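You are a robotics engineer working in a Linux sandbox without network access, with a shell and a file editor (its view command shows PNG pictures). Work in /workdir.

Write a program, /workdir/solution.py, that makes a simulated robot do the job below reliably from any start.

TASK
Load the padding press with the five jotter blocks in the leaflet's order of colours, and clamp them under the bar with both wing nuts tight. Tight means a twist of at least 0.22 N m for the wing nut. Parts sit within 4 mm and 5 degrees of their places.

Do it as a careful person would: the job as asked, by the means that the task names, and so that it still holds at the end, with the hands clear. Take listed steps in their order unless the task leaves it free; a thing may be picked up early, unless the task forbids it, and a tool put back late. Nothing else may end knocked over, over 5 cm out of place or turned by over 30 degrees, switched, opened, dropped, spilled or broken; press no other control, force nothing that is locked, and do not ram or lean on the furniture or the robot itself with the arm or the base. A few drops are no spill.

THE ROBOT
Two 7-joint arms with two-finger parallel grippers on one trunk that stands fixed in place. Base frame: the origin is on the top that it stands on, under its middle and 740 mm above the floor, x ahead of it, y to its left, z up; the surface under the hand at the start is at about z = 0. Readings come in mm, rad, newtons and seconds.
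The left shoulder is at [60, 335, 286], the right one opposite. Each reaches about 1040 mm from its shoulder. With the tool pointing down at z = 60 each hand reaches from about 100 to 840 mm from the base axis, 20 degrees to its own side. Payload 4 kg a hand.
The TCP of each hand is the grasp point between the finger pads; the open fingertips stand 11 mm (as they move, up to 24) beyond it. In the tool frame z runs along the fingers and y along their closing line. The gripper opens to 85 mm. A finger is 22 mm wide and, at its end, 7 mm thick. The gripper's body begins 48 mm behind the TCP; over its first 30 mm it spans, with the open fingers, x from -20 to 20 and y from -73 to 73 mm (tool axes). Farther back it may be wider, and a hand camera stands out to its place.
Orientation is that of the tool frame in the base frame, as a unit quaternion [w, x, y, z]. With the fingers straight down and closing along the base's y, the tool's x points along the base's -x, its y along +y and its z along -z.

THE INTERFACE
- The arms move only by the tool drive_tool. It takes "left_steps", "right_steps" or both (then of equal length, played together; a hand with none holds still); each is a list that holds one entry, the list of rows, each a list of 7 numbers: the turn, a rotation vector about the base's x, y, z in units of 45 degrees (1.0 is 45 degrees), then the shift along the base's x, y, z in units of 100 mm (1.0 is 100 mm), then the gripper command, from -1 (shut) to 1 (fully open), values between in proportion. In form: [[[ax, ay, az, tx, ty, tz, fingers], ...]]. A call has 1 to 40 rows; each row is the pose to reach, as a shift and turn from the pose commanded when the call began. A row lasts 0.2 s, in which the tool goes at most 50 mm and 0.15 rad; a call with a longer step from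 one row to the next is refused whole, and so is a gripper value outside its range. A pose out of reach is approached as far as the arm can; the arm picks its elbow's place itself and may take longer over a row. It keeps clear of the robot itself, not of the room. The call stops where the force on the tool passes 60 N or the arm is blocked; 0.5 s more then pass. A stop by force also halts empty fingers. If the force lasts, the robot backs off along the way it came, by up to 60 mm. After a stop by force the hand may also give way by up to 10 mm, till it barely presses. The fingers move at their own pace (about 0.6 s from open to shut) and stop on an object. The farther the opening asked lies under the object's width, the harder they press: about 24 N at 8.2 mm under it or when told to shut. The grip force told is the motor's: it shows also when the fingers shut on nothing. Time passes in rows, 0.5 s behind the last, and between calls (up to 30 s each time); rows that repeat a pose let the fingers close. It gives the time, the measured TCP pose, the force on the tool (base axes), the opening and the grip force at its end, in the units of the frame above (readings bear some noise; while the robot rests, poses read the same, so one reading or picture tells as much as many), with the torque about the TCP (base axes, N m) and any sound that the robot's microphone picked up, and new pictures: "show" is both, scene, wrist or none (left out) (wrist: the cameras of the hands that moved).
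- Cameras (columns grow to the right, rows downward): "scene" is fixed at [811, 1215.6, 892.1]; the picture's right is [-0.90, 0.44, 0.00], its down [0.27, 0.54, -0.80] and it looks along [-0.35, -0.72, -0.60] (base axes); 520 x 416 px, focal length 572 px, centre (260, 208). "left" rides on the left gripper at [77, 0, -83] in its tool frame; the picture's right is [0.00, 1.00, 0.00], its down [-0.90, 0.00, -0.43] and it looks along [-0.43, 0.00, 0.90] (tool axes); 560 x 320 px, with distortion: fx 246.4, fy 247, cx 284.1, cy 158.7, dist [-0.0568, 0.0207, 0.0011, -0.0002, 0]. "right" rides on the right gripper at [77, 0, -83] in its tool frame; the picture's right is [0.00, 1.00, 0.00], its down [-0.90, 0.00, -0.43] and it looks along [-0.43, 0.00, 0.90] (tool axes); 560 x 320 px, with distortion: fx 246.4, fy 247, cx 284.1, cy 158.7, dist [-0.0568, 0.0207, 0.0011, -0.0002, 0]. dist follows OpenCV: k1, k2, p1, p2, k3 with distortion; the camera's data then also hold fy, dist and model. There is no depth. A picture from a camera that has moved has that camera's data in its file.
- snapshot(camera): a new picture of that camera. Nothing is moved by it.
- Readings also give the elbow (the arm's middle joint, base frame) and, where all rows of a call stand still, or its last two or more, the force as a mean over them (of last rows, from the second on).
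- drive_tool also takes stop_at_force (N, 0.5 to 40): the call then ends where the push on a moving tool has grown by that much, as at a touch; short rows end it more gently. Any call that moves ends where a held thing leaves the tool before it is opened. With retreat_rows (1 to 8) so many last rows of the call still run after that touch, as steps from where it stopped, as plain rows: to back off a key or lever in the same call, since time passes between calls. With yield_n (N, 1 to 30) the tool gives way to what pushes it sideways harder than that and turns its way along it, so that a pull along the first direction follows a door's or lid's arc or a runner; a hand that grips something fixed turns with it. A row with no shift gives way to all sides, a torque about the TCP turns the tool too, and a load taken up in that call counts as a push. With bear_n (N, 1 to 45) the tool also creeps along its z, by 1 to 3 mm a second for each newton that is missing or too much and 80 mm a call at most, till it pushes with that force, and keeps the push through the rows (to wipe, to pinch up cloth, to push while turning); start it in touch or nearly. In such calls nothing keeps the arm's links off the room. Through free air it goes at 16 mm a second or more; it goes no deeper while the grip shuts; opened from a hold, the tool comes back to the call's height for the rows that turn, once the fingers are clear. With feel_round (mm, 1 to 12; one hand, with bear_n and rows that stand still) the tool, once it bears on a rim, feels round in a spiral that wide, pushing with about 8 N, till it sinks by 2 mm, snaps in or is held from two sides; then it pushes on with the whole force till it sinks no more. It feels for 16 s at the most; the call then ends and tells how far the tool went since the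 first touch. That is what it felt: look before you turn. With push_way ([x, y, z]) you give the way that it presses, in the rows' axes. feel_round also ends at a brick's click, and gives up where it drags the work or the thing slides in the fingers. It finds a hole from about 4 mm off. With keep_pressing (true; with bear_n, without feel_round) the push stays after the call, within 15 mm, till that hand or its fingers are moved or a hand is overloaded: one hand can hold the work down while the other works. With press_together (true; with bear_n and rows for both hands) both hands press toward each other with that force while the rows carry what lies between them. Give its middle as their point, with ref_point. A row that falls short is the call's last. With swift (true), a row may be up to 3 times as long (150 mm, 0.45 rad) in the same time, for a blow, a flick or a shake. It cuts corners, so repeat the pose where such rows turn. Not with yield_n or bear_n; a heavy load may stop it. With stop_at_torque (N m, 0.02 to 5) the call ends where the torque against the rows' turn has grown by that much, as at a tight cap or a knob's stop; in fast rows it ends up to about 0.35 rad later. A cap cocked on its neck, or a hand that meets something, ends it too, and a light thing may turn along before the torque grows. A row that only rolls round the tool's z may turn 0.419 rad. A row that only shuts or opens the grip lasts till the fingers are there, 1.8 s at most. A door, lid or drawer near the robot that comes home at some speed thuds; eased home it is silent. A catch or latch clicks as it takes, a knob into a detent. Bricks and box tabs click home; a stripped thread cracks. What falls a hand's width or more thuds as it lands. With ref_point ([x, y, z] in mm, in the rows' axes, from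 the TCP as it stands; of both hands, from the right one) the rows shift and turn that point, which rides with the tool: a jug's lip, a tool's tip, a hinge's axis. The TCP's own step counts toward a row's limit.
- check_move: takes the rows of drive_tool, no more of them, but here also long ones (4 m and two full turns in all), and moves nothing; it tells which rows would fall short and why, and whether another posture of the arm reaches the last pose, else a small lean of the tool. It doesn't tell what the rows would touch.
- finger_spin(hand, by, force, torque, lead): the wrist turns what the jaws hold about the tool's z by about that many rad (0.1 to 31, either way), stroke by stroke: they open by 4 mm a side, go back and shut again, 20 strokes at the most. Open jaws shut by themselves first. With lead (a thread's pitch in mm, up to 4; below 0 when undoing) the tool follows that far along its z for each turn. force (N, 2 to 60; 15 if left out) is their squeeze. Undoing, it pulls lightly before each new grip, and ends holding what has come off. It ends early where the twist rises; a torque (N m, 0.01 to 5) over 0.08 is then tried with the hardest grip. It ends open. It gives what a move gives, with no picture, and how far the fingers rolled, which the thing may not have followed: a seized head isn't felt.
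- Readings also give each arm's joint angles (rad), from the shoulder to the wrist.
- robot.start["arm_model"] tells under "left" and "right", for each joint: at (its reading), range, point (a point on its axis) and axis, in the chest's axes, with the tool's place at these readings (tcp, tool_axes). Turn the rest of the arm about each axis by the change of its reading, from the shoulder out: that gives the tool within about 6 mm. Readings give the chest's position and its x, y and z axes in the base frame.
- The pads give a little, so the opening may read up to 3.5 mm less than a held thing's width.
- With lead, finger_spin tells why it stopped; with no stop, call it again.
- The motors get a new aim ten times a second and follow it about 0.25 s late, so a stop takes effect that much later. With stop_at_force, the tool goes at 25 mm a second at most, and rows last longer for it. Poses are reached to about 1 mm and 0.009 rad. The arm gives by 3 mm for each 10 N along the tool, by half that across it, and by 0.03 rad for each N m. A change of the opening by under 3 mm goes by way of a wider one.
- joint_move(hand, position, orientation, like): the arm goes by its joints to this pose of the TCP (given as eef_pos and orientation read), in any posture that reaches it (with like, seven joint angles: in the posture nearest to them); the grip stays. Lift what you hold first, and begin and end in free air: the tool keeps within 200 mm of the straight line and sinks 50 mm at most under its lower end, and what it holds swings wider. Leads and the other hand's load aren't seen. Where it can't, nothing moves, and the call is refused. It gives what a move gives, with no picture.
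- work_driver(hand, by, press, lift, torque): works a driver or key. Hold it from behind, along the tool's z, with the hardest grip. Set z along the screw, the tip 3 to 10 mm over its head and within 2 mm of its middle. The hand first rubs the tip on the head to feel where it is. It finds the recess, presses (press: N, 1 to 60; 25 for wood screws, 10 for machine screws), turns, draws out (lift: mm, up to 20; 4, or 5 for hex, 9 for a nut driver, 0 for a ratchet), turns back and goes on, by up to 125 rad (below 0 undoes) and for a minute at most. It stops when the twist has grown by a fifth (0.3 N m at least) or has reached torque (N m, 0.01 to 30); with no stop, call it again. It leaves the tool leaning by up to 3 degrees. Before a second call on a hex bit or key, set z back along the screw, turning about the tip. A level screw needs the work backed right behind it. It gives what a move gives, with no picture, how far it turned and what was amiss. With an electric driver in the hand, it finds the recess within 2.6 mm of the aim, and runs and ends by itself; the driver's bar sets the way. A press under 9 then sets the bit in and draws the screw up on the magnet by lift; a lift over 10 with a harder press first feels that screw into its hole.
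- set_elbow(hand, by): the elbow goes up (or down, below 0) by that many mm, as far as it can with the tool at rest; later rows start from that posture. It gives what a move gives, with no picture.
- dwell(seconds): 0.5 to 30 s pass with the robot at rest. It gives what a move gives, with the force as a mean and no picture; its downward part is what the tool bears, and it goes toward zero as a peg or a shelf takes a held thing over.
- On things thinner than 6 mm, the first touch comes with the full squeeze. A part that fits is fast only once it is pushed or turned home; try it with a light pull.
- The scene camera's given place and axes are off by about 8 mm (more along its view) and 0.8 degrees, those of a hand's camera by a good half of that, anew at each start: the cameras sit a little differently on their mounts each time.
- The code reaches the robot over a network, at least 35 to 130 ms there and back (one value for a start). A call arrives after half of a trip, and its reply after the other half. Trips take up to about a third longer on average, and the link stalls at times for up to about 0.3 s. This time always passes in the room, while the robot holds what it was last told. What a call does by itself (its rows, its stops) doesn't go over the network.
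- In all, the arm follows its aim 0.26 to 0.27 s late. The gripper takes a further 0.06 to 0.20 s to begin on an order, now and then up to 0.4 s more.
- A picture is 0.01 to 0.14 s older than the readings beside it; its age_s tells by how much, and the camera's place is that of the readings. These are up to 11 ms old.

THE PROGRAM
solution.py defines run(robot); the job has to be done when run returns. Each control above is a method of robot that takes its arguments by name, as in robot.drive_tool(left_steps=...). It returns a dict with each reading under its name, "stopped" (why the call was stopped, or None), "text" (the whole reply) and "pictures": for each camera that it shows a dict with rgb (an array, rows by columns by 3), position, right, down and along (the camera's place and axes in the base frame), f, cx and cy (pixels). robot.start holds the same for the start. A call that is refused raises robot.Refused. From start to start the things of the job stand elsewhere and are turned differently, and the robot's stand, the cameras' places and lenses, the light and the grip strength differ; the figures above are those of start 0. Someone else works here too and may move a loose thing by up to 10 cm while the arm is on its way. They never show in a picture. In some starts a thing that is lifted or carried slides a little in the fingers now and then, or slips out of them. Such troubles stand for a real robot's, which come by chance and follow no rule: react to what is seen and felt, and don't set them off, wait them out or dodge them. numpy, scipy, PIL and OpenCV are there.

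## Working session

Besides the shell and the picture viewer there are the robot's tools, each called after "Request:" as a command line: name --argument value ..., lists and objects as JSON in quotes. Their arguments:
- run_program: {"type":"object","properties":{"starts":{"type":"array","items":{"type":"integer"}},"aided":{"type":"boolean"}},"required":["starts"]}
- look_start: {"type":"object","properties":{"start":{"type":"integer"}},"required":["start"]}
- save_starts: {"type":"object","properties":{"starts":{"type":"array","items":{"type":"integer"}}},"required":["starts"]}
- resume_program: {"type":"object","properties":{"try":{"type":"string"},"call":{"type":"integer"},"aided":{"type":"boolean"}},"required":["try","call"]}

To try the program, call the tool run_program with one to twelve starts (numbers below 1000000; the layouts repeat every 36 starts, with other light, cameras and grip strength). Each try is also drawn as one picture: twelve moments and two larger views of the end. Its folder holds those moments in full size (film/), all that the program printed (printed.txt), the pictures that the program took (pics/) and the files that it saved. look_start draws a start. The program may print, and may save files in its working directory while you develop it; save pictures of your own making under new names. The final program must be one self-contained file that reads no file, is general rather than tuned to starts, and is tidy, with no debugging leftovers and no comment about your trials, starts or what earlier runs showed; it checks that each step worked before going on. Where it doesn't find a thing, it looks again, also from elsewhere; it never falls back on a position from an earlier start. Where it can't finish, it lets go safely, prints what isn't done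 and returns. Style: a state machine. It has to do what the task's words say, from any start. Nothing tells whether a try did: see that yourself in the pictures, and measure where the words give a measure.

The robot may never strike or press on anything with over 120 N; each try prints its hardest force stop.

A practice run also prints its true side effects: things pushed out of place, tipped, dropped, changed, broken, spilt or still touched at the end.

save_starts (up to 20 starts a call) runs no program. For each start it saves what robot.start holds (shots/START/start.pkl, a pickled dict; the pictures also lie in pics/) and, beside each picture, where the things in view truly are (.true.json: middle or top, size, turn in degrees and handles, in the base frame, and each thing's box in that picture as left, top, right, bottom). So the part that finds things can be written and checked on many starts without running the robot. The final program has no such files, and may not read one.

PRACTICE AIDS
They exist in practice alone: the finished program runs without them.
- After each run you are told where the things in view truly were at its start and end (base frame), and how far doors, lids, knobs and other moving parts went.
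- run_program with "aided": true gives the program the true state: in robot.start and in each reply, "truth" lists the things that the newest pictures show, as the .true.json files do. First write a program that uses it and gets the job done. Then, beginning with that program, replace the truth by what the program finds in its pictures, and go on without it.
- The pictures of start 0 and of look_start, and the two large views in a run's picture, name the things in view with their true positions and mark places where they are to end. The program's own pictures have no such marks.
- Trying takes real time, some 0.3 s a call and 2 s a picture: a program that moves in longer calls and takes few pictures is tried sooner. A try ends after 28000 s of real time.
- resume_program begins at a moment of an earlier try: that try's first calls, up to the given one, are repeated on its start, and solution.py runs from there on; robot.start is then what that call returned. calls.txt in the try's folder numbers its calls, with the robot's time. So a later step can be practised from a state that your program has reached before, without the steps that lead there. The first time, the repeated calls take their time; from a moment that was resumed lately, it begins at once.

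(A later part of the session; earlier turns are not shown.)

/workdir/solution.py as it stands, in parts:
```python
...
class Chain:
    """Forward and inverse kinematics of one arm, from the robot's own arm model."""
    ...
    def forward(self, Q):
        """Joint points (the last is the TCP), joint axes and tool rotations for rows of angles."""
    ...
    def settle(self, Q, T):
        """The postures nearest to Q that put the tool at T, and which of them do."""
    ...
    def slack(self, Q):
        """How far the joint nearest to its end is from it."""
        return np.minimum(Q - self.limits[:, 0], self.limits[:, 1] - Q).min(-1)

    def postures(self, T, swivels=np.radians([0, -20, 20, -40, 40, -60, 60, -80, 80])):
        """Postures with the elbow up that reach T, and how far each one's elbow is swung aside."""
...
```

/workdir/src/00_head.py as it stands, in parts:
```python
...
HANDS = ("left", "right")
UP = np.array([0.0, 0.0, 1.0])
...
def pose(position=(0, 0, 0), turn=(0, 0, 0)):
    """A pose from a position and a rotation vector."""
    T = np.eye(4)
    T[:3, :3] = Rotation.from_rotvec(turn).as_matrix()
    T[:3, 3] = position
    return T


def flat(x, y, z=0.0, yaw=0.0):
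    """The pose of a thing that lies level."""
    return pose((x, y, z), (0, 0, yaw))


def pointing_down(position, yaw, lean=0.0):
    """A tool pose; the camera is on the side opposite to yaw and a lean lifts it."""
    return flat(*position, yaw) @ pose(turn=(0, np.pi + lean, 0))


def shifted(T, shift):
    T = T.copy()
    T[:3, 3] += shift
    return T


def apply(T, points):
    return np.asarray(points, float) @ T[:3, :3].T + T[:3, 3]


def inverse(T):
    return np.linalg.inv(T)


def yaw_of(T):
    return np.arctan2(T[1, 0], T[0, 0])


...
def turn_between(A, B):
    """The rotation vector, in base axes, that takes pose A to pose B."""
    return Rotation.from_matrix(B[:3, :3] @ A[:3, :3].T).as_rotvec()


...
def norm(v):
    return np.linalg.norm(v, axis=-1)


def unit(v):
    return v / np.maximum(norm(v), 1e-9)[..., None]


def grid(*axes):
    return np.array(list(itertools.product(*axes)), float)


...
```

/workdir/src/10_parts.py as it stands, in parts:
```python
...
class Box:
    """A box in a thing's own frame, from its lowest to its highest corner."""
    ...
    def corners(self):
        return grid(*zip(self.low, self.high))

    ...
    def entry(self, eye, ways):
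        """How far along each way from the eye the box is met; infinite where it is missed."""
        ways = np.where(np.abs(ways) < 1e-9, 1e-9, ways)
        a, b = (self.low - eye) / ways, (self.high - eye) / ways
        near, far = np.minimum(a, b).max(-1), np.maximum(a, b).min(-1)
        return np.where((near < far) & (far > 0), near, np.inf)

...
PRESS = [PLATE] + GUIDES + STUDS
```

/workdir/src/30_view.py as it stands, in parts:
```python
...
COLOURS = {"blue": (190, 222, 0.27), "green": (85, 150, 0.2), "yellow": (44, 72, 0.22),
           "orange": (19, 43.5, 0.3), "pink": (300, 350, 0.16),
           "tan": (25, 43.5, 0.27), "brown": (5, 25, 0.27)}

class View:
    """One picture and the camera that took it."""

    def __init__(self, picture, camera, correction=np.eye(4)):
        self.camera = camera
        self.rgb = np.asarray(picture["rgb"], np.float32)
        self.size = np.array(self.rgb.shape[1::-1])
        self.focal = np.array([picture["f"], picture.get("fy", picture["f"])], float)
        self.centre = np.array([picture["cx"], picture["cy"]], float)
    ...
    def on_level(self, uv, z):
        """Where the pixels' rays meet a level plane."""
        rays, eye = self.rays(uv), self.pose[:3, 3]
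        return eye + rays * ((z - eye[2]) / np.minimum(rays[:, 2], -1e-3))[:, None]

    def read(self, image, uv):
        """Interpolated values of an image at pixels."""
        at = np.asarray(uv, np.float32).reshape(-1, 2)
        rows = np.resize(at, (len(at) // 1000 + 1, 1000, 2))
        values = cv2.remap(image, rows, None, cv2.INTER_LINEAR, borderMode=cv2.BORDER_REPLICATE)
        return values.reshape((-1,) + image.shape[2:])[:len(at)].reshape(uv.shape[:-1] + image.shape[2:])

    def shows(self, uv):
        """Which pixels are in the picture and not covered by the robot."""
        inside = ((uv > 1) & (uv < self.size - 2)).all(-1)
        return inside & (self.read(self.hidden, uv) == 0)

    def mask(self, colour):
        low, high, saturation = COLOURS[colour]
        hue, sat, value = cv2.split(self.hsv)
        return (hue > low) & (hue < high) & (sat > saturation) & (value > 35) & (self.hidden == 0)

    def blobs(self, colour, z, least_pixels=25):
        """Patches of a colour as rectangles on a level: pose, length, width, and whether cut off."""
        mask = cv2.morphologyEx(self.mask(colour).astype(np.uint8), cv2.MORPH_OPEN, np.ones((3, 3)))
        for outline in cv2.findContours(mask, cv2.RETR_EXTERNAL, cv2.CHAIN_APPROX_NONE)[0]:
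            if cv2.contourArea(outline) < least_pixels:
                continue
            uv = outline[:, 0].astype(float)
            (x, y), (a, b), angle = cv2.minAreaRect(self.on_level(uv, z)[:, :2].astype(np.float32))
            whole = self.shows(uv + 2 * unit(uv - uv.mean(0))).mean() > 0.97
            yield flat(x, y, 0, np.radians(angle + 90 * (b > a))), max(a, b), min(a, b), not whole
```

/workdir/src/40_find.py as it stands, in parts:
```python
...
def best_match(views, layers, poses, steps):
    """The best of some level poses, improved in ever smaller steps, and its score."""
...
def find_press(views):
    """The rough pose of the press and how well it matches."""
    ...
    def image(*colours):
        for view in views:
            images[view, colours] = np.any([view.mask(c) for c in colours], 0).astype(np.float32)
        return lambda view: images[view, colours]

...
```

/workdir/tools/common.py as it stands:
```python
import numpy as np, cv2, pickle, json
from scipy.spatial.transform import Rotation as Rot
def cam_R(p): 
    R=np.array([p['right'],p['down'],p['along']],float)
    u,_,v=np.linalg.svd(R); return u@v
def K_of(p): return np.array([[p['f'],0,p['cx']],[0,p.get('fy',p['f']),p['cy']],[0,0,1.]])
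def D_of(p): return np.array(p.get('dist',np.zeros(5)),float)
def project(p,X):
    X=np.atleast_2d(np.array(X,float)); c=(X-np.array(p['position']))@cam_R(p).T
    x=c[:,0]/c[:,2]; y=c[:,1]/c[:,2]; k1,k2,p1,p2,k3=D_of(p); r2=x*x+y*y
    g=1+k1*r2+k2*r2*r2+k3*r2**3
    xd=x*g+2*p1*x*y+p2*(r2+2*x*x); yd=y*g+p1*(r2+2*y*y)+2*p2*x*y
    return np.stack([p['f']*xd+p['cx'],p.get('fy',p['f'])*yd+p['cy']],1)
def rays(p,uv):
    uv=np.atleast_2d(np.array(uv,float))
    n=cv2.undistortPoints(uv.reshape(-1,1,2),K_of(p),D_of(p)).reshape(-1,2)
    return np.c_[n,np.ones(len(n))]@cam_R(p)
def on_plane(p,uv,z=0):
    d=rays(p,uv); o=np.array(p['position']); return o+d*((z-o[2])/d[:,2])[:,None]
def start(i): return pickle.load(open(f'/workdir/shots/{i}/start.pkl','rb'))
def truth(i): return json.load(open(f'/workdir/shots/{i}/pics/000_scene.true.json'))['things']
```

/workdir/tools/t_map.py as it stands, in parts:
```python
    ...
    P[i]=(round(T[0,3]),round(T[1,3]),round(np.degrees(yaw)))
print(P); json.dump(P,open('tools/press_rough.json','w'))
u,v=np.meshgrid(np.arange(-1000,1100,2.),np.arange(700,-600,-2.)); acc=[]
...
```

View /workdir/view/a.png

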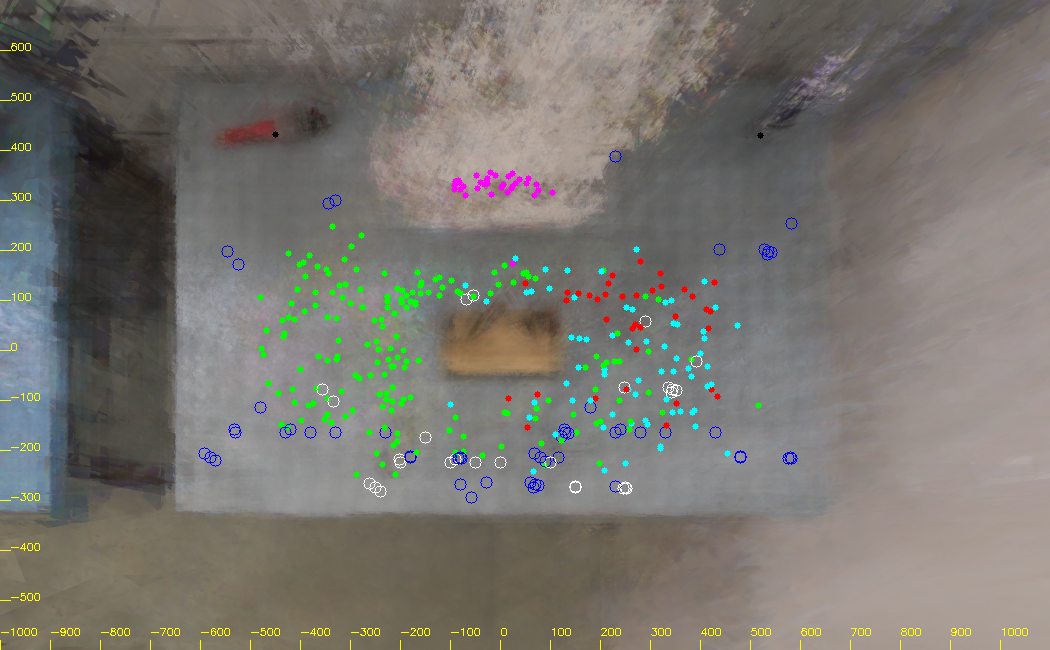

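```bash
cd /workdir && cat >> src/10_parts.py <<'E'
# Where things may lie and where the arms may go, in the press's frame.
BENCH = Box((-640, -315, -40), (640, 420, 0))
WALLS = [Box((-2000, 525, -900), (2000, 1500, 2000)), Box((800, -2000, -900), (1800, 2000, 2000)),
         Box((-2000, -400, -900), (-840, 2000, 300)), Box((-650, 370, 0), (-300, 525, 40)),
         Box((460, 370, 0), (580, 525, 190))]

# The leaflet's frame lies in the middle of the sheet's lower edge; the sheet leans toward +y.
SHEET_POSE = pose(turn=(np.radians(63), 0, 0))
SHEET = Box((-210, 0, -4), (210, 297, 0))
LEAFLET_FOOT = Box((-210, 60, 0), (210, 195, 110))
UNSEEN_LEAFLET = Box((-380, 30, 0), (380, 525, 270))

E
cat > src/22_body.py <<'E'

# ---------------------------------------------------------------- the robot's shape and the room

def beads(start, end, radius, count):
    """A row of spheres (x, y, z, radius)."""
    return np.c_[np.linspace(start, end, count), np.full(count, radius)]


MAST = np.vstack([[(0, 0, 25, 56), (0, 0, 70, 45), (-115, 0, 870, 90)],
                  beads((-80, 0, 110), (60, 0, 110), 33, 6), beads((0, 0, 130), (-155, 0, 770), 24, 22)])
# Spheres along an arm: the joint point that each follows, its share of the way to the next, its radius.
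LINKS = np.array([(1, 0, 62), (1, .3, 52), (1, .65, 50), (2, 0, 50), (2, .35, 50), (2, .7, 52), (3, 0, 62),
                  (3, .35, 50), (3, .65, 46), (4, 0, 44), (4, .5, 44), (5, 0, 52), (5, .35, 46), (5, .7, 44)])


def fingertip(opening):
    """How far the fingertips stand beyond the TCP."""
    return 24.0 - 13.0 * (opening / 85.0) ** 2.4


def hand_spheres(opening):
    """The gripper and its cameras, in the tool frame."""
    y, z = opening / 2, fingertip(opening)
    finger = np.array([(-6, y + 3, z - 5, 5.5), (6, y + 3, z - 5, 5.5), (-4, y + 5, z - 16, 8),
                       (4, y + 5, z - 16, 8), (0, y + 11, z - 33, 14), (0, y + 10, z - 54, 20),
                       (0, 32 + y / 2, -66, 21), (0, 18, -70, 24), (80, 8, -94, 25), (48, 22, -165, 27)])
    body = [(0, 0, -105, 42), (0, 0, -145, 42), (52, 0, -122, 20)]
    return np.vstack([finger, finger * (1, -1, 1, 1), body])


def placed(T, spheres):
    return np.c_[apply(T, spheres[:, :3]), spheres[:, 3]]


def arm_spheres(chain, Q, hand):
    """The moving part of an arm for rows of joint angles, and the tool rotations."""
    points, _, R = chain.forward(Q)
    first = LINKS[:, 0].astype(int)
    links = points[:, first] + LINKS[:, 1, None] * (points[:, first + 1] - points[:, first])
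    centres = np.concatenate([links, hand[:, :3] @ R.transpose(0, 2, 1) + points[:, 7:]], 1)
    radii = np.broadcast_to(np.r_[LINKS[:, 2], hand[:, 3]], centres.shape[:2])
    return np.dstack([centres, radii]), R


def pedestal(chain):
    return beads(chain.shoulder * (1, 1, 0.1), chain.shoulder * (1, 1, 0.85), 52, 6)


def gaps(a, b):
    """The least gap between two sets of spheres, for each leading index."""
    squares = ((a[..., :3] ** 2).sum(-1)[..., None] + (b[..., :3] ** 2).sum(-1)[..., None, :]
               - 2 * a[..., :3] @ np.swapaxes(b[..., :3], -1, -2))
    return (np.sqrt(np.maximum(squares, 0)) - a[..., 3, None] - b[..., None, :, 3]).min((-1, -2))


def box_gaps(spheres, solids):
    """The least gap between spheres and solids (pose, box), for each leading index."""
    least = np.full(spheres.shape[:-2], np.inf)
    for T, box in solids:
        local = (spheres[..., :3] - T[:3, 3]) @ T[:3, :3]
        least = np.minimum(least, (box.distance(local) - spheres[..., 3]).min(-1))
    return least


class Space:
    """The room that one arm has, and ways through it."""

    def __init__(self, chain, hand, robot_parts, solids):
        self.chain, self.hand, self.robot_parts, self.solids = chain, hand, robot_parts, solids

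    def clearance(self, Q):
        spheres, _ = arm_spheres(self.chain, Q, self.hand)
        wrist_on = spheres[:, len(LINKS) - 3:]
        own = np.minimum(gaps(wrist_on, pedestal(self.chain)), gaps(wrist_on, spheres[:, :5]))
        return np.minimum.reduce([own, gaps(spheres, self.robot_parts), box_gaps(spheres, self.solids)])

    def passable(self, a, b, margin, steepest):
        Q = np.linspace(a, b, int(np.abs(b - a).max() / 0.035) + 2)
        return self.clearance(Q).min() >= margin and -self.chain.forward(Q)[2][:, 2, 2].max() >= steepest

    def route(self, start, goal, rng, margin=18.0):
        """Postures to pass from start to goal with the tool kept downward, or None."""
        ends = np.array([start, goal])
        points, _, R = self.chain.forward(ends)
        rule = (min(margin, self.clearance(ends).min() - 2), min(0.87, -R[:, 2, 2].max() - 0.05))
        if self.passable(start, goal, *rule):
            return [goal]
        nodes, links = [start, goal], {0: set(), 1: set()}
        for attempt in range(260):
            spread = min(attempt / 80, 1.0)
            near = attempt % 2
            position = points[near, 7] + (points[1 - near, 7] - points[near, 7]) * rng.uniform(0, spread)
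            position += rng.normal(0, 25 + 170 * spread, 3) * (1, 1, 0) + UP * rng.uniform(0, 100 + 200 * spread)
            yaw = np.arctan2(-R[near, 1, 0], -R[near, 0, 0]) + rng.normal(0, 0.3 + 1.7 * spread)
            Q, _ = self.chain.postures(pointing_down(position, yaw), rng.normal(0, 0.4, 2))
            Q = Q[self.clearance(Q) >= rule[0]] if len(Q) else Q
            if not len(Q):
                continue
            q = Q[norm(Q - ends[near]).argmin()]
            others = {0, 1} | set(np.argsort(norm(np.array(nodes) - q))[:5])
            links[len(nodes)] = {k for k in others if self.passable(nodes[k], q, *rule)}
            for k in links[len(nodes)]:
                links[k].add(len(nodes))
            nodes.append(q)
            way = shortest_way(links)
            if way:
                return [nodes[k] for k in way[1:]]
        return None


def shortest_way(links):
    """The fewest links from node 0 to node 1."""
    ways, front = {0: [0]}, [0]
    for node in front:
        for other in sorted(links[node] - ways.keys()):
            ways[other] = ways[node] + [other]
            front.append(other)
    return ways.get(1)

E
cat > src/50_arm.py <<'E'

# ---------------------------------------------------------------- moving an arm

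class Setback(Exception):
    """A step did not work; the state machine looks again and retries."""


class Arm:
    """One arm with its gripper and camera."""

    def __init__(self, cell, name):
        self.cell, self.name = cell, name
        start = cell.robot.start
        self.chain = Chain(start["arm_model"][name], np.array(start["chest position"], float))
        self.aim = self.tool
        self.opening = 85.0
        self.load = np.zeros((0, 4))
        self.correction = np.eye(4)
        self.calibrated = False

    def reading(self, key):
        return np.array(self.cell.readings[f"{self.name}_{key}"], float)

    @property
    def other(self):
        return next(arm for arm in self.cell.arms if arm is not self)

    @property
    def tool(self):
        turn = Rotation.from_quat(np.roll(self.reading("orientation"), -1)).as_rotvec()
        return pose(self.reading("eef_pos"), turn)

    @property
    def joints(self):
        return self.reading("joint angles")

    @property
    def width(self):
        return float(self.reading("grip_width"))

    def spheres(self):
        moving, _ = arm_spheres(self.chain, self.joints, hand_spheres(self.width))
        return np.vstack([pedestal(self.chain), moving[0]])

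    def space(self, solids=None, opening=None, load=None, other_aside=False):
        """This arm's room; with other_aside, as it is once the other arm has made way."""
        hand = np.vstack([hand_spheres(self.width if opening is None else opening),
                          self.load if load is None else load])
        other = self.other.chain
        column = np.vstack([pedestal(other), beads(other.shoulder, other.shoulder + 420 * UP, 62, 7)])
        parts = np.vstack([MAST, column if other_aside else self.other.spheres()])
        return Space(self.chain, hand, parts, self.cell.solids() if solids is None else solids)

    def rows(self, poses, speed, turn_step):
        """Rows of drive_tool that lead through poses."""
        rows, last, turned = [], self.aim, np.zeros(3)
        for T in poses:
            turn, shift = turn_between(last, T), T[:3, 3] - last[:3, 3]
            count = int(max(norm(shift) / (0.2 * speed), norm(turn) / turn_step) - 1e-6) + 1
            for share in np.arange(1, count + 1) / count:
                step = shifted(last, share * shift)
                step[:3, :3] = pose(turn=share * turn)[:3, :3] @ last[:3, :3]
                total = turn_between(self.aim, step)
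                if norm(total - turned) > np.pi:
                    total -= 2 * np.pi * unit(total)
                turned = total
                rows.append([*(total * 4 / np.pi), *((step[:3, 3] - self.aim[:3, 3]) / 100), self.opening / 42.5 - 1])
            last = T
        return [[float(v) for v in row] for row in rows]

    def drive(self, *poses, speed=150.0, turn_step=0.12, **options):
        """Go straight through poses; tells whether the move ran to its end."""
        rows = self.rows(poses, speed, turn_step)
        reply = self.cell.call("drive_tool", **{f"{self.name}_steps": [rows]}, **options)
        arrived = not reply["stopped"] and norm(self.tool[:3, 3] - poses[-1][:3, 3]) < 4
        self.aim = poses[-1] if arrived and "bear_n" not in options else self.tool
        return arrived

    def grip(self, opening):
        self.opening = float(np.clip(opening, 0, 85))
        self.drive(self.aim)

    def travel(self, T, posture=None):
        """Go to a pose in free air by a planned way; tells whether the arm got there."""
        space = self.space()
        goals = self.options(T, space)[0][:2] if posture is None else [posture]
        for goal in goals:
            way = space.route(self.joints, goal, self.cell.rng)
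            if way and self.follow(way, T):
                return True
        return False

    def options(self, T, space, margin=10.0):
        """The clear postures for a pose, the easiest first, and their costs."""
        Q, swing = self.chain.postures(T)
        if not len(Q):
            return Q, swing
        clearance = space.clearance(Q)
        cost = (swing + 0.15 * norm(Q - self.joints) + np.maximum(35 - clearance, 0) / 20
                + 4 * np.maximum(0.3 - self.chain.slack(Q), 0))
        order = [k for k in np.argsort(cost) if clearance[k] >= margin]
        return Q[order], cost[order]

    def follow(self, way, T):
        """Pass the postures in joint moves short enough to stay near the planned way."""
        steps = []
        for start, end in zip([self.joints] + way, way):
            count = int(np.abs((end - start)[:6]).max() / 1.3) + 1
            steps += list(np.linspace(start, end, count + 1)[1:])
        for q in steps:
            points, _, R = self.chain.forward(q)
            target = T if q is steps[-1] else pose(points[0, 7], Rotation.from_matrix(R[0]).as_rotvec())
            quaternion = np.roll(Rotation.from_matrix(target[:3, :3]).as_quat(), 1)
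            try:
                reply = self.cell.call("joint_move", hand=self.name, position=target[:3, 3].tolist(),
                                       orientation=quaternion.tolist(), like=q.tolist())
            except self.cell.robot.Refused:
                return False
            self.aim = self.tool
            if reply["stopped"]:
                return False
        return True

    def park(self, away_from):
        """Stand the arm upright with the hand turned away from some points."""
        space, found = self.space(), []
        for angle in np.radians(range(0, 360, 20)):
            position = self.chain.shoulder + (300 * np.cos(angle), 300 * np.sin(angle), 150)
            T = pointing_down(position, angle + 1.2 * (1 if self.joints[6] * self.chain.signs[6] < 0 else -1))
            Q, cost = self.options(T, space, 30)
            if len(Q):
                distance = norm((np.array(away_from) - position)[:, :2]).min()
                found.append((cost[0] - min(distance, 520) / 100, T, Q[0]))
        return any(self.travel(T, q) for _, T, q in sorted(found, key=lambda option: option[0])[:4])

    def look(self):
        picture = self.cell.robot.snapshot(camera=self.name)["pictures"][self.name]
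        view = View(picture, self.name, self.correction)
        self.cell.hide_robot(view)
        return view

E
cat > exp/e2.py <<'E'
import time, pickle
class Cell:
    def __init__(self, robot):
        self.robot=robot; self.readings=robot.start; self.rng=np.random.default_rng(0)
        self.arms=[Arm(self,h) for h in HANDS]; self.press=None; self.log=[]
    def call(self,name,**kw):
        old=self.readings
        try: r=getattr(self.robot,name)(**kw)
        except self.robot.Refused as e:
            print('REFUSED',name,e); raise
        self.readings=r
        if name=='joint_move':
            h=kw['hand']; d=np.array(r[h+'_joint angles'])-old[h+'_joint angles']
            print(h,'jm %.1fs'%(r['time']-old['time']),'dq',d.round(2),'off %.2f'%np.abs(np.array(r[h+'_joint angles'])-kw['like']).max(),r['stopped'] or '')
        elif r['stopped']: print(r['stopped'])
        return r
    def solids(self):
        s=[(np.eye(4),Box((-2000,-2000,-100),(2000,2000,0)))]
        if self.press is not None: s+=[(self.press,b) for b in PRESS+WALLS+[Box((-380,150,0),(380,525,270))]]
        return s
    def hide_robot(self,view): pass
def run(robot):
    np.set_printoptions(suppress=True,precision=2,linewidth=170)
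    c=Cell(robot); shots=[]; t0=time.time()
    def snap(arm,tag):
        p=robot.snapshot(camera=arm.name)['pictures'][arm.name]; shots.append((tag,arm.name,p,{k:v for k,v in c.readings.items() if k not in('pictures','text')})); return View(p,arm.name)
    views=[View(p,n) for n,p in robot.start['pictures'].items()]
    for a in c.arms:
        T=a.aim.copy(); T[2,3]=420; a.drive(T)
    T,sc=find_press(views); print('press',sc)
    if sc<1.0:
        for a in c.arms:
            q=a.joints
            for k in (1,2):
                q=q.copy(); q[6]-=np.sign(a.joints[6] if k==1 else s0)*1.6; 
                if k==1: s0=a.joints[6]
                P,_,R=a.chain.forward(q); a.travel(pose(P[0,7],Rotation.from_matrix(R[0]).as_rotvec()),q); views.append(snap(a,'pan'))
        T,sc=find_press(views); print('press',sc)
    c.press=T; print(T[:2,3],np.degrees(yaw_of(T)))
    for a in c.arms[::-1]:
        print('park',a.other.park([c.press[:3,3],a.chain.shoulder]))
        def view_at(spot,h,yaws,lean,tag,back=0):
            best=None
            for yaw in yaws:
                R=pointing_down((0,0,0),yaw_of(c.press)+yaw,lean); axis=R[:3,:3]@np.array([-0.43,0,0.9])
                eye=apply(c.press,spot)+axis*h/axis[2]; T=shifted(R,eye-R[:3,:3]@(77,0,-83))
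                Q,cost=a.options(T,a.space(),20)
                if len(Q) and (best is None or cost[0]<best[0]): best=(cost[0],T,Q[0])
            if best is None: print('no view',tag,spot); return
            if a.travel(best[1],best[2]): snap(a,tag)
            else: print('no way',tag,spot)
        for x in (-380,-130,130,380):
            if norm((apply(c.press,(x,0,0))-a.chain.shoulder)[:2])<norm((apply(c.press,(x,0,0))-a.other.chain.shoulder)[:2]):
                view_at((x,0,0),400,np.radians([90,-90,60,120,-60,-120]),0.3,'survey')
        for yaw in (0,90,180,270):
            view_at((0,20,60),190,np.radians([yaw,yaw+20,yaw-20]),0.15,'press')
    pickle.dump(shots,open('shots.pkl','wb')); print('real',time.time()-t0,'robot',c.readings['time'])
E
cat src/00_head.py src/10_parts.py src/2*.py src/30_view.py src/40_find.py src/50_arm.py exp/e2.py > solution.py
cat > tools/fake.py <<'E'
"""A kinematic stand-in for the robot, to catch slips of the pen before a real try."""
import sys; sys.path.insert(0,'tools'); sys.path.insert(0,'.')
from common import start
import solution as S, numpy as np
from scipy.spatial.transform import Rotation
class Fake:
    class Refused(Exception): pass
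    def __init__(s,i):
        s.start=start(i); s.r=dict(s.start); s.ch={h:S.Chain(s.start['arm_model'][h],np.array(s.start['chest position'])) for h in S.HANDS}
    def put(s,h,q):
        P,_,R=s.ch[h].forward(q); s.r=dict(s.r); s.r[h+'_joint angles']=list(q); s.r[h+'_eef_pos']=list(P[0,7]); s.r[h+'_orientation']=list(np.roll(Rotation.from_matrix(R[0]).as_quat(),1)); s.r['time']+=2; return s.r
    def joint_move(s,hand,position,orientation,like): return s.put(hand,np.array(like))
    def drive_tool(s,**kw):
        h='left' if 'left_steps' in kw else 'right'; q=np.array(s.r[h+'_joint angles']); P,_,R=s.ch[h].forward(q)
        for row in kw[h+'_steps'][0]:
            T=S.pose(P[0,7]+100*np.array(row[3:6]),np.array(row[:3])*np.pi/4); T[:3,:3]=T[:3,:3]@R[0]; q=s.ch[h].settle(q,T)[0][0]
        return s.put(h,q)
    def snapshot(s,camera): return {'pictures':s.start['pictures']}
if __name__=='__main__':
    for i in sys.argv[1:]: print('start',i); S.run(Fake(int(i)))
E
python3 tools/fake.py 0 4 6 25 | grep -v jm; rm -f shots.pkl
```

```text
start 0
press 1.3864236629543083
[291. 186.] -142.1619724391353
park True
no view survey (380, 0, 0)
park True
real 3.984381914138794 robot 40.0
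start 4
press 1.3904409055356626
[ 39. 114.] 129.27042204869176
park True
no view survey (-380, 0, 0)
no view press (0, 20, 60)
no view press (0, 20, 60)
no view press (0, 20, 60)
no view press (0, 20, 60)
park False
real 2.147597312927246 robot 52.0
start 6
press 1.4144570899732185
[ 24. 120.] 135.0
park True
no view survey (-380, 0, 0)
no view press (0, 20, 60)
no view press (0, 20, 60)
no view press (0, 20, 60)
no view press (0, 20, 60)
park False
no view press (0, 20, 60)
real 2.1389660835266113 robot 34.0
start 25
press 1.1969493063743428
[291.  57.] -171.40563307303768
park True
no view press (0, 20, 60)
no view press (0, 20, 60)
no view press (0, 20, 60)
no view press (0, 20, 60)
park False
no view survey (-130, 0, 0)
no view survey (380, 0, 0)
real 2.173740863800049 robot 30.0
```

```bash
cd /workdir && cat > tools/lib.py <<'E'
import sys,glob,pickle,json,time; sys.path.insert(0,'/workdir/tools')
from common import start,truth
exec(''.join(open(f).read() for f in sorted(glob.glob('/workdir/src/*.py'))))
np.set_printoptions(suppress=True,precision=2,linewidth=170)
def save(name,im): cv2.imwrite('/workdir/view/'+name+'.png',np.clip(im,0,255).astype(np.uint8)[...,::-1])
def tile(ims,cols):
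    H=max(i.shape[0] for i in ims);W=max(i.shape[1] for i in ims)
    ims=[cv2.copyMakeBorder(np.clip(i,0,255).astype(np.uint8),0,H-i.shape[0],0,W-i.shape[1],cv2.BORDER_CONSTANT) for i in ims]
    while len(ims)%cols: ims.append(np.zeros_like(ims[0]))
    return np.vstack([np.hstack(ims[r:r+cols]) for r in range(0,len(ims),cols)])
E
cat > tools/t.py <<'E'
from lib import *
sh=pickle.load(open('runs/004_start0/shots.pkl','rb'))
v=View(sh[6][0],'left')
def px(X,Y): return (449-((X+.5)/4-.5),314-((Y+.5)/4-.5))
uv=np.array([px(42,978),px(1292,990),px(1338,57),px(225,45)])
def f(p):
    T=flat(p[0],p[1],p[4],p[2])@pose(turn=(p[3],0,0))
    return (v.project(apply(T,[(-210,0,0),(210,0,0),(210,297,0),(p[5],297,0)]))-uv).ravel()
r=least_squares(f,[534,84,np.radians(-145),1.1,0,-150]); print(r.x,np.degrees(r.x[2:4]),r.fun)
p=r.x;T=flat(p[0],p[1],p[4],p[2])@pose(turn=(p[3],0,0)); print(apply(inverse(flat(589,5,0,np.radians(-145))),T[:3,3]))
a,b=np.meshgrid(np.arange(-220,220,.5),np.arange(305,-10,-.5))
im=v.read(v.balanced,v.project(apply(T,np.stack([a,b,0*a],-1)))).clip(0,255).astype(np.uint8)
for x in range(-200,201,20): cv2.putText(im,str(x),(2*(x+220)-8,625),0,.33,(0,0,255)); cv2.line(im,(2*(x+220),0),(2*(x+220),612),(120,120,255))
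for y in range(0,300,20): cv2.putText(im,str(y),(0,2*(305-y)+3),0,.33,(0,0,255)); cv2.line(im,(22,2*(305-y)),(880,2*(305-y)),(120,120,255))
save('a',im)
# side wall: floor line in far scene pictures
P=json.load(open('tools/press_rough.json'))
for i,uv in [(20,[(400,350),(515,383)]),(10,[(400,283),(515,348)]),(0,[(410,252),(515,272)])]:
    w=View(start(i)['pictures']['scene'],'scene'); p=P[str(i)]
    print(i,apply(inverse(flat(p[0],p[1],0,np.radians(p[2]))),w.on_level(uv,-740)))
E
python3 tools/t.py
```

```text
[ 530.51   88.25   -2.54    1.05   12.42 -136.44] [-145.37   60.12] [ 1.03  0.34  0.05  1.06 -0.97  0.48 -0.03 -1.8 ]
[   0.17 -101.74   12.42]
20 [[  780.49  -408.76  -740.  ]
 [  767.87 -1045.21  -740.  ]]
10 [[ 833.24 -306.16 -740.  ]
 [ 825.25 -959.68 -740.  ]]
0 [[ 853.56 -374.97 -740.  ]
 [ 867.77 -799.71 -740.  ]]
```

View /workdir/view/a.png

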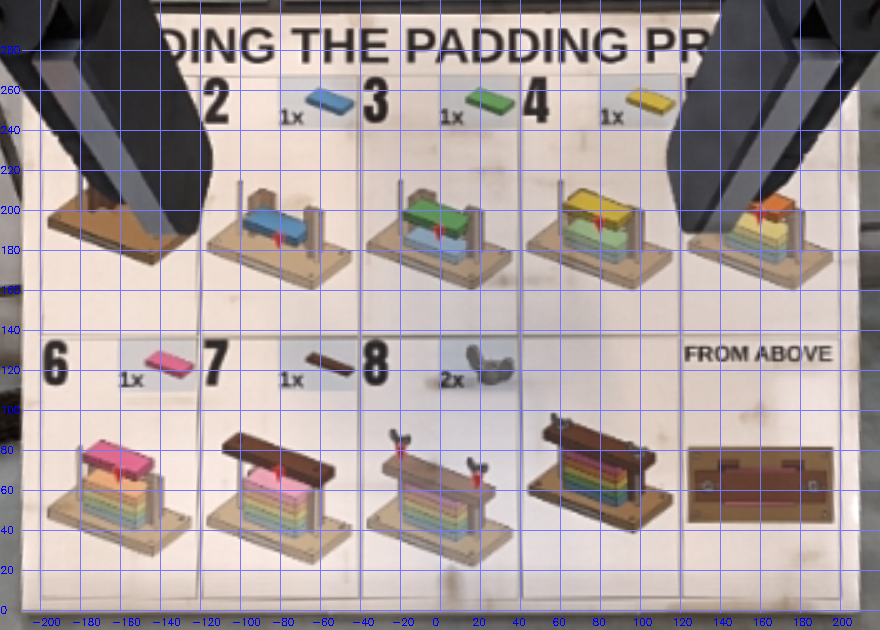

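```bash
cd /workdir && python3 - <<'E'
import re
s=open('src/10_parts.py').read()
s=s[:s.index("# Where things may lie")]
s+='''# Where things may lie and where the arms may go, in the press's frame.
BENCH = Box((-640, -315, -40), (640, 420, 0))
WALLS = [Box((-2000, 525, -900), (2000, 1500, 2000)), Box((780, -2000, -900), (1800, 2000, 2000)),
         Box((-2000, -400, -900), (-840, 2000, 300)), Box((-620, 380, 0), (-320, 525, 30)),
         Box((475, 385, 0), (565, 525, 185))]

# The leaflet's frame lies on the bench under the middle of the sheet's lower edge.
SHEET_POSE = pose((0, 0, 6), (np.radians(60), 0, 0))
SHEET = Box((-210, -6, -5), (210, 297, 0))
LEAFLET_FOOT = Box((-210, 70, 0), (210, 195, 120))
PANELS = grid((188, 55), (-160, -80, 0, 80, 160))[:, ::-1]
STEP_ICONS = [(-55, 254), (25, 254), (105, 254), (185, 254), (-135, 123)]

'''
open('src/10_parts.py','w').write(s)
s=open('src/22_body.py').read()
s=s.replace("[(1, 0, 62), (1, .3, 52)","[(1, .3, 52)").replace("spheres[:, :5]","spheres[:, :4]")
s=s.replace("    return beads(chain.shoulder * (1, 1, 0.1), chain.shoulder * (1, 1, 0.85), 52, 6)",
"    return np.vstack([beads(chain.shoulder * (1, 1, 0.1), chain.shoulder * (1, 1, 0.85), 52, 6), [*chain.shoulder, 62]])")
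open('src/22_body.py','w').write(s)
E
cat >> src/40_find.py <<'E'

def on_sheet(points):
    """Points of the sheet in the leaflet's frame."""
    return apply(SHEET_POSE, np.c_[points, np.zeros(len(points))])


def find_leaflet(views, press):
    """The pose of the leaflet, by its rows of drawings on blank paper, and how well it matches."""
    images = {}
    for view in views:
        light = cv2.GaussianBlur(np.log(view.balanced.min(2) + 5), (0, 0), 1.2)
        images[view] = np.clip(3 * (light - cv2.GaussianBlur(light, (0, 0), 14)), -1, 0.5)
    ink = (PANELS[:, None] + [(0, 0), (-16, -3), (14, -5), (-6, 12)]).reshape(-1, 2)
    blank = (PANELS[:, None] + [(-20, -38), (20, -38), (-20, 44), (20, 42), (40, 20)]).reshape(-1, 2)
    layers = [(on_sheet(blank), images.get, 1), (on_sheet(ink), images.get, -1),
              (on_sheet(grid(range(-180, 181, 40), [282])), images.get, -0.2),
              (on_sheet(grid((-206, 206), range(20, 290, 40))), images.get, 0.2)]
    poses = grid(range(-210, 211, 14), range(40, 330, 14), np.radians(range(-24, 25, 4)))
    poses = np.c_[apply(press, poses * (1, 1, 0))[:, :2], poses[:, 2] + yaw_of(press)]
    return best_match(views, layers, poses, (12, 12, 0.06))


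def read_order(views, leaflet):
    """The colours that the leaflet's steps call for, or None where one cannot be read."""
    names = ("blue", "green", "yellow", "orange", "pink")
    votes = np.zeros((len(STEP_ICONS), len(names)))
    for view in views:
        masks = np.dstack([view.mask(name) for name in names]).astype(np.float32)
        for step, icon in enumerate(STEP_ICONS):
            uv = view.project(apply(leaflet, on_sheet(icon + grid(range(-20, 21, 2), range(-14, 15, 2)))))
            vivid = view.shows(uv) & (view.read(view.hsv, uv)[:, 1] > 0.36)
            votes[step] += [view.read(masks[..., k], uv)[vivid].sum() for k in range(len(names))]
    order = votes.argmax(1)
    ranked = np.sort(votes, 1)
    if len(set(order)) == len(names) and (ranked[:, -1] > 12 + 1.5 * ranked[:, -2]).all():
        return [names[k] for k in order]
    return None

E
cat > tools/t.py <<'E'
from lib import *
P=json.load(open('tools/press_rough.json'))
for i in range(36):
    s=start(i); vs=[View(p,c) for c,p in s['pictures'].items()]; p=P[str(i)]; T=flat(p[0],p[1],0,np.radians(p[2])); t=time.time()
    L,sc=find_leaflet(vs,T); e=''
    for x in truth(i):
        if x['name']=='leaflet':
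            D=inverse(flat(*x['centre'][:2],0,np.radians(x['yaw'])))@L; e=(D[:2,3].round(),round(np.degrees(yaw_of(D))))
    print(i,'%.2f %.1fs'%(sc,time.time()-t),e,read_order(vs,L))
E
python3 tools/t.py | sed 's/array//'
```

```text
0 1.04 0.7s (([  7., -91.]), 0) None
1 0.84 0.6s (([  5., -95.]), 0) ['blue', 'green', 'yellow', 'orange', 'pink']
2 1.23 0.6s (([  2., -92.]), -1) None
3 0.98 0.6s (([   1., -102.]), -2) None
4 0.53 0.5s  None
5 1.40 0.5s (([  2., -86.]), 1) None
6 0.96 0.6s  None
7 1.31 0.6s (([ -2., -87.]), 1) None
8 0.93 0.6s (([ -4., -85.]), 2) ['blue', 'green', 'yellow', 'orange', 'pink']
9 1.24 0.5s (([  6., -96.]), 2) ['blue', 'green', 'yellow', 'orange', 'pink']
10 0.93 0.6s (([ 10., -88.]), 1) None
11 0.65 0.7s (([  3., -91.]), 0) None
12 1.12 0.6s (([ -2., -95.]), -1) None
13 1.13 0.5s (([  7., -89.]), 0) ['blue', 'green', 'yellow', 'orange', 'pink']
14 0.97 0.6s (([ -2., -97.]), -1) None
15 0.58 0.6s (([ 11., -17.]), 2) None
16 1.11 0.6s (([ -8., -87.]), 0) None
17 1.04 0.5s (([ -4., -90.]), 0) None
18 0.68 0.6s (([-79., -85.]), 0) None
19 0.51 0.6s (([  6., -53.]), 4) None
20 0.69 0.7s (([-18.,   2.]), -1) None
21 1.29 0.7s (([  1., -92.]), 1) None
22 0.80 0.8s (([  16., -103.]), 0) ['blue', 'green', 'yellow', 'orange', 'pink']
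23 1.06 0.7s (([  6., -85.]), 0) None
24 1.06 0.8s (([  4., -92.]), 0) None
25 1.06 0.6s (([115., -29.]), 0) None
26 0.78 0.6s (([ -0., -89.]), 0) None
27 1.22 0.5s (([  7., -85.]), -1) None
28 1.05 0.6s (([  3., -96.]), 0) None
29 1.38 0.6s (([  3., -97.]), 0) None
30 1.12 0.6s (([  7., -83.]), 0) None
31 0.80 0.6s (([  8., -91.]), 0) None
32 1.08 0.7s (([  1., -91.]), -1) ['blue', 'green', 'yellow', 'orange', 'pink']
33 0.82 0.7s (([  0., -90.]), 1) None
34 1.04 0.6s (([ -2., -91.]), 1) None
35 0.81 0.6s (([-81., -46.]), 2) None
```

```bash
cd /workdir && python3 - <<'E'
s=open('src/30_view.py').read()
a=s.index('class View:'); 
new='''class Camera:
    """A lens at a pose."""

    def __init__(self, lens, T):
        self.size = np.array(lens["rgb"].shape[1::-1])
        self.focal = np.array([lens["f"], lens.get("fy", lens["f"])], float)
        self.centre = np.array([lens["cx"], lens["cy"]], float)
        self.dist = np.array(lens.get("dist", np.zeros(5)), float)
        self.pose = T
        self.hidden = np.zeros(lens["rgb"].shape[:2], np.uint8)

    @property
    def eye(self):
        return self.pose[:3, 3]

    def project(self, points, camera=None):
        """Pixels of points; those outside the lens's field land far off the picture."""
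        camera = self.pose if camera is None else camera
        local = (np.asarray(points, float) - camera[:3, 3]) @ camera[:3, :3]
        depth = np.maximum(local[..., 2], 1e-3)
        x, y = np.clip(local[..., 0] / depth, -9, 9), np.clip(local[..., 1] / depth, -9, 9)
        r2 = np.minimum(x * x + y * y, 3.0)
        k1, k2, p1, p2, k3 = self.dist
        radial = 1 + r2 * (k1 + r2 * (k2 + r2 * k3))
        bent = np.stack([x * radial + 2 * p1 * x * y + p2 * (r2 + 2 * x * x),
                         y * radial + 2 * p2 * x * y + p1 * (r2 + 2 * y * y)], -1)
        return bent * self.focal + self.centre

    def rays(self, uv):
        K = np.array([[self.focal[0], 0, self.centre[0]], [0, self.focal[1], self.centre[1]], [0, 0, 1]])
        xy = cv2.undistortPoints(np.asarray(uv, float).reshape(-1, 1, 2), K, self.dist)[:, 0]
        return np.c_[xy, np.ones(len(xy))] @ self.pose[:3, :3].T

    def on_level(self, uv, z):
        """Where the pixels' rays meet a level plane."""
        rays = self.rays(uv)
        return self.eye + rays * ((z - self.eye[2]) / np.minimum(rays[:, 2], -1e-3))[:, None]

    def hide(self, spheres):
        """Mark the pixels that some spheres cover."""
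        ways = spheres[:, :3] - self.eye
        ahead = ways @ self.pose[:3, 2] > 1.2 * spheres[:, 3]
        ways, radii = ways[ahead], spheres[ahead, 3]
        a = unit(np.cross(ways, self.pose[:3, 0]))
        b = unit(np.cross(ways, a))
        ring = np.exp(1j * np.linspace(0, 2 * np.pi, 10, endpoint=False))[:, None]
        rims = (ways + self.eye)[:, None] + 1.1 * radii[:, None, None] * (ring.real * a[:, None] + ring.imag * b[:, None])
        for outline in self.project(rims):
            cv2.fillConvexPoly(self.hidden, outline.round().astype(np.int32), 1)

    def shows(self, uv, border=1):
        """Which pixels are in the picture and not covered by the robot."""
        inside = ((uv > border) & (uv < self.size - 1 - border)).all(-1)
        at = np.where(inside[..., None], uv + 0.5, 0).astype(int)
        return inside & (self.hidden[at[..., 1], at[..., 0]] == 0)

    def sees(self, points, solids=(), border=1):
        """Which points are in the picture with nothing in front of them."""
        seen = self.shows(self.project(points), border)
        for T, box in solids:
            eye = apply(inverse(T), self.eye)
            seen &= box.entry(eye, apply(inverse(T), points) - eye) > 0.99
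        return seen


def told_pose(picture):
    axes = np.array([picture["right"], picture["down"], picture["along"]], float).T
    return pose(picture["position"], Rotation.from_matrix(axes).as_rotvec())


def read(image, uv):
    """Interpolated values of an image at pixels."""
    at = np.asarray(uv, np.float32).reshape(-1, 2)
    rows = np.resize(at, (len(at) // 1000 + 1, 1000, 2))
    values = cv2.remap(image, rows, None, cv2.INTER_LINEAR, borderMode=cv2.BORDER_REPLICATE)
    return values.reshape((-1,) + image.shape[2:])[:len(at)].reshape(uv.shape[:-1] + image.shape[2:])


class View(Camera):
    """A picture, with the bench balanced to a middle grey."""

    def __init__(self, picture, name, correction=np.eye(4)):
        self.name, self.told = name, told_pose(picture)
        super().__init__(picture, self.told @ correction)
        rgb = np.asarray(picture["rgb"], np.float32)
        self.rgb = rgb * self.gains(rgb[::5, ::5].reshape(-1, 3))
        self.hsv = cv2.cvtColor(cv2.GaussianBlur(self.rgb, (0, 0), 0.7), cv2.COLOR_RGB2HSV)

    @staticmethod
    def gains(colours):
        low, high = colours.min(1), colours.max(1)
        greys = colours[(low > 50) & (high < 245) & (high - low < 0.22 * high)]
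        if len(greys) < 50:
            return np.ones(3, np.float32)
        warmth = greys[:, 0] / greys[:, 1]
        bench = np.median(greys[np.abs(warmth - np.percentile(warmth, 30)) < 0.025], 0)
        return (128 / bench).astype(np.float32)

    def mask(self, colour):
        low, high, saturation = COLOURS[colour]
        hue, sat, value = cv2.split(self.hsv)
        return (hue > low) & (hue < high) & (sat > saturation) & (value > 35)

'''
s=s[:a]+new+s[s.index('    def blobs('):]
open('src/30_view.py','w').write(s)
s=open('src/40_find.py').read().replace('view.read(','read(').replace('view.balanced','view.rgb')
open('src/40_find.py','w').write(s)
s=open('src/50_arm.py').read()
s=s[:s.index('    def look(self)')]+'''    def camera_at(self, T):
        """The camera as it would be with the tool at T."""
        camera = Camera(self.lens, T @ self.mount @ self.correction)
        camera.hide(np.vstack([placed(T, hand_spheres(self.width)), MAST, pedestal(self.chain), self.other.spheres()]))
        return camera

    def aimed_at(self, point, distance, yaw, lean, pitch=0.1):
        """The tool pose that shows a point at a distance, pitch above the picture's middle."""
        T = pointing_down((0, 0, 0), yaw, lean)
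        camera = T @ self.mount
        way = camera[:3, :3] @ (0, -np.sin(pitch), np.cos(pitch))
        return shifted(T, point - distance * way - camera[:3, 3])

    def look(self):
        picture = self.cell.robot.snapshot(camera=self.name)["pictures"][self.name]
        return self.cell.view_of(picture, self.name, self.correction)

    def look_from(self, poses, gains):
        """A picture from the most gainful of some poses that can be reached, or None."""
        space, found = self.space(), []
        for k in np.argsort(-np.asarray(gains)):
            if gains[k] <= 0 or len(found) >= 6:
                break
            Q, cost = self.options(poses[k], space, 15)
            if len(Q):
                found.append((gains[k] / max(gains) - 0.12 * cost[0], poses[k], Q[0]))
        for _, T, q in sorted(found, key=lambda option: -option[0])[:3]:
            if self.travel(T, q):
                return self.look()
        return None

'''
s=s.replace('''        self.aim = self.tool
        self.opening = 85.0''','''        self.aim = self.tool
        self.lens = start["pictures"][name]
        self.mount = inverse(self.tool) @ told_pose(self.lens)
        self.opening = 85.0''')
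open('src/50_arm.py','w').write(s)
s=open('src/10_parts.py').read().replace("LEAFLET_FOOT =","LEAFLET_ZONE = Box((-400, 30, 0), (400, 525, 268))\nLEAFLET_FOOT =")
open('src/10_parts.py','w').write(s)
E
cat > exp/e2.py <<'E'
import time, pickle
class Cell:
    def __init__(self, robot):
        self.robot=robot; self.readings=robot.start; self.rng=np.random.default_rng(0)
        self.arms=[Arm(self,h) for h in HANDS]; self.press=None; self.leaflet=None; self.shots=[]; self.tag='start'
    def call(self,name,**kw):
        old=self.readings
        try: r=getattr(self.robot,name)(**kw)
        except self.robot.Refused as e:
            print('REFUSED',name,e,kw); raise
        self.readings=r
        if name=='joint_move':
            h=kw['hand']; d=np.array(r[h+'_joint angles'])-old[h+'_joint angles']
            print(h,'jm %.1fs'%(r['time']-old['time']),'dq',d.round(2),'off %.2f'%np.abs(np.array(r[h+'_joint angles'])-kw['like']).max(),r['stopped'] or '')
        elif r['stopped']: print(r['stopped'])
        return r
    def solids(self):
        s=[(np.eye(4),Box((-2000,-2000,-100),(2000,2000,0)))]
        if self.press is not None: s+=[(self.press,b) for b in PRESS+WALLS]
        if self.leaflet is not None: s+=[(self.leaflet@SHEET_POSE,SHEET),(self.leaflet,LEAFLET_FOOT)]
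        elif self.press is not None: s+=[(self.press,LEAFLET_ZONE)]
        return s
    def view_of(self,picture,name,correction=np.eye(4)):
        v=View(picture,name,correction); sp=np.vstack([MAST]+[a.spheres() for a in self.arms]); v.hide(sp)
        self.shots.append((self.tag,name,picture,sp,{k:x for k,x in self.readings.items() if k not in('pictures','text','arm_model')})); return v
def run(robot):
    np.set_printoptions(suppress=True,precision=2,linewidth=170)
    c=Cell(robot); t0=time.time()
    views=[c.view_of(p,n) for n,p in robot.start['pictures'].items()]
    for a in c.arms:
        T=a.aim.copy(); T[2,3]=420; a.drive(T)
    T,sc=find_press(views); print('press',sc)
    if sc<1.0:
        c.tag='pan'
        for a in c.arms:
            q=a.joints; s0=np.sign(q[6])
            for k in (1,2):
                q=q.copy(); q[6]-=s0*1.6; 
                P,_,R=a.chain.forward(q); a.travel(pose(P[0,7],Rotation.from_matrix(R[0]).as_rotvec()),q); views.append(a.look())
        T,sc=find_press(views); print('press',sc)
    c.press=T; print(T[:2,3],np.degrees(yaw_of(T)))
    spots=apply(c.press,grid(range(-560,600,40),range(-300,320,40),[10])); seen=np.zeros(len(spots))
    arms=sorted(c.arms,key=lambda a:abs(norm((apply(c.press,(0,100,0))-a.chain.shoulder)[:2])-450))
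    for a in arms:
        print('park',a.other.park([c.press[:3,3],a.chain.shoulder]))
        if c.leaflet is None:
            c.tag='leaflet'
            pts=apply(c.press@flat(0,235),on_sheet(grid(range(-280,281,70),(0,100,200,297))))
            poses=[a.aimed_at(apply(c.press,(x,290,130)),d,yaw_of(c.press)+np.radians(y),l,0.15) for x in (-80,0,80) for d in (400,480) for y in (0,30,60,90,120,150,180) for l in (0,-.25,-.5)]
            gains=[a.camera_at(T).sees(pts).mean()*(0.5+unit(T[:3,3]-pts.mean(0))@(c.press@SHEET_POSE)[:3,2]) for T in poses]
            v=a.look_from(poses,gains); 
            if v is not None: views.append(v)
            c.leaflet,sc=find_leaflet(views,c.press); print('leaflet',sc,c.leaflet[:2,3],read_order(views,c.leaflet))
        c.tag='press'
        for yaw in (0,90,180,270):
            poses=[a.aimed_at(apply(c.press,(0,10,50)),d,yaw_of(c.press)+np.radians(yaw+y),l) for y in (0,-20,20,-40,40) for d in (230,280) for l in (0,.2)]
            pts=apply(c.press,np.vstack([b.corners() for b in PRESS]))
            if a.look_from(poses,[a.camera_at(T).sees(pts).mean()-.002*k for k,T in enumerate(poses)]) is None: print('no press view',yaw)
        c.tag='survey'
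        solids=c.solids()[1:]
        for k in range(3):
            poses=[a.aimed_at(apply(c.press,(x,y,0)),370,yaw_of(c.press)+np.radians(w),0.25,0.15) for x in range(-450,451,150) for y in (-150,0,150) for w in range(0,360,45)]
            poses=[T for T in poses if norm((T[:3,3]-a.chain.shoulder)[:2])<650]
            def good(cam): return cam.sees(spots,solids,12)&(norm(spots-cam.eye)<480)
            gains=[(good(a.camera_at(T))*.2**seen).sum() for T in poses]
            v=a.look_from(poses,gains)
            if v is not None: seen+=good(v); print('cover',(seen>0).mean())
    pickle.dump(c.shots,open('shots.pkl','wb')); print('real',time.time()-t0,'robot',c.readings['time'])
E
cat src/*.py exp/e2.py > solution.py; python3 tools/fake.py 0 4 6 25 | grep -v jm; rm -f shots.pkl
```

```text
start 0
press 1.387031350606187
[288. 186.] -140.72957795130827
park True
leaflet 1.0438495241805548 [533.43  81.55] None
cover 0.14224137931034483
cover 0.15732758620689655
cover 0.15732758620689655
park True
cover 0.17672413793103448
cover 0.17672413793103448
cover 0.17672413793103448
real 12.398621082305908 robot 48.0
start 4
press 1.3819497184115805
[ 36. 114.] 129.27042204869176
park True
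leaflet 1.2375327522938067 [-135.32  -73.42] None
cover 0.0021551724137931034
cover 0.0021551724137931034
cover 0.0021551724137931034
park True
cover 0.034482758620689655
cover 0.034482758620689655
cover 0.034482758620689655
real 10.28442907333374 robot 48.0
start 6
press 1.4078648201736255
[ 24. 114.] 130.7028165365188
park True
leaflet 1.2793004545900557 [-174.64  -59.66] None
cover 0.1314655172413793
cover 0.14439655172413793
cover 0.14439655172413793
park True
cover 0.14870689655172414
cover 0.14870689655172414
cover 0.14870689655172414
real 11.168114185333252 robot 56.0
start 25
press 1.1969493063743428
[291.  57.] -171.40563307303768
park False
leaflet 1.272356677371236 [ 169.43 -239.98] None
cover 0.07543103448275862
cover 0.07543103448275862
cover 0.07543103448275862
park True
cover 0.1853448275862069
cover 0.1853448275862069
cover 0.1853448275862069
real 9.527555465698242 robot 46.0
```

```bash
cd /workdir && sed -i 's/Q, cost = self.options(T, space, 30)/Q, cost = self.options(T, space, 20)/' src/50_arm.py && cat src/*.py exp/e2.py > solution.py
```

```text
(no output)
```

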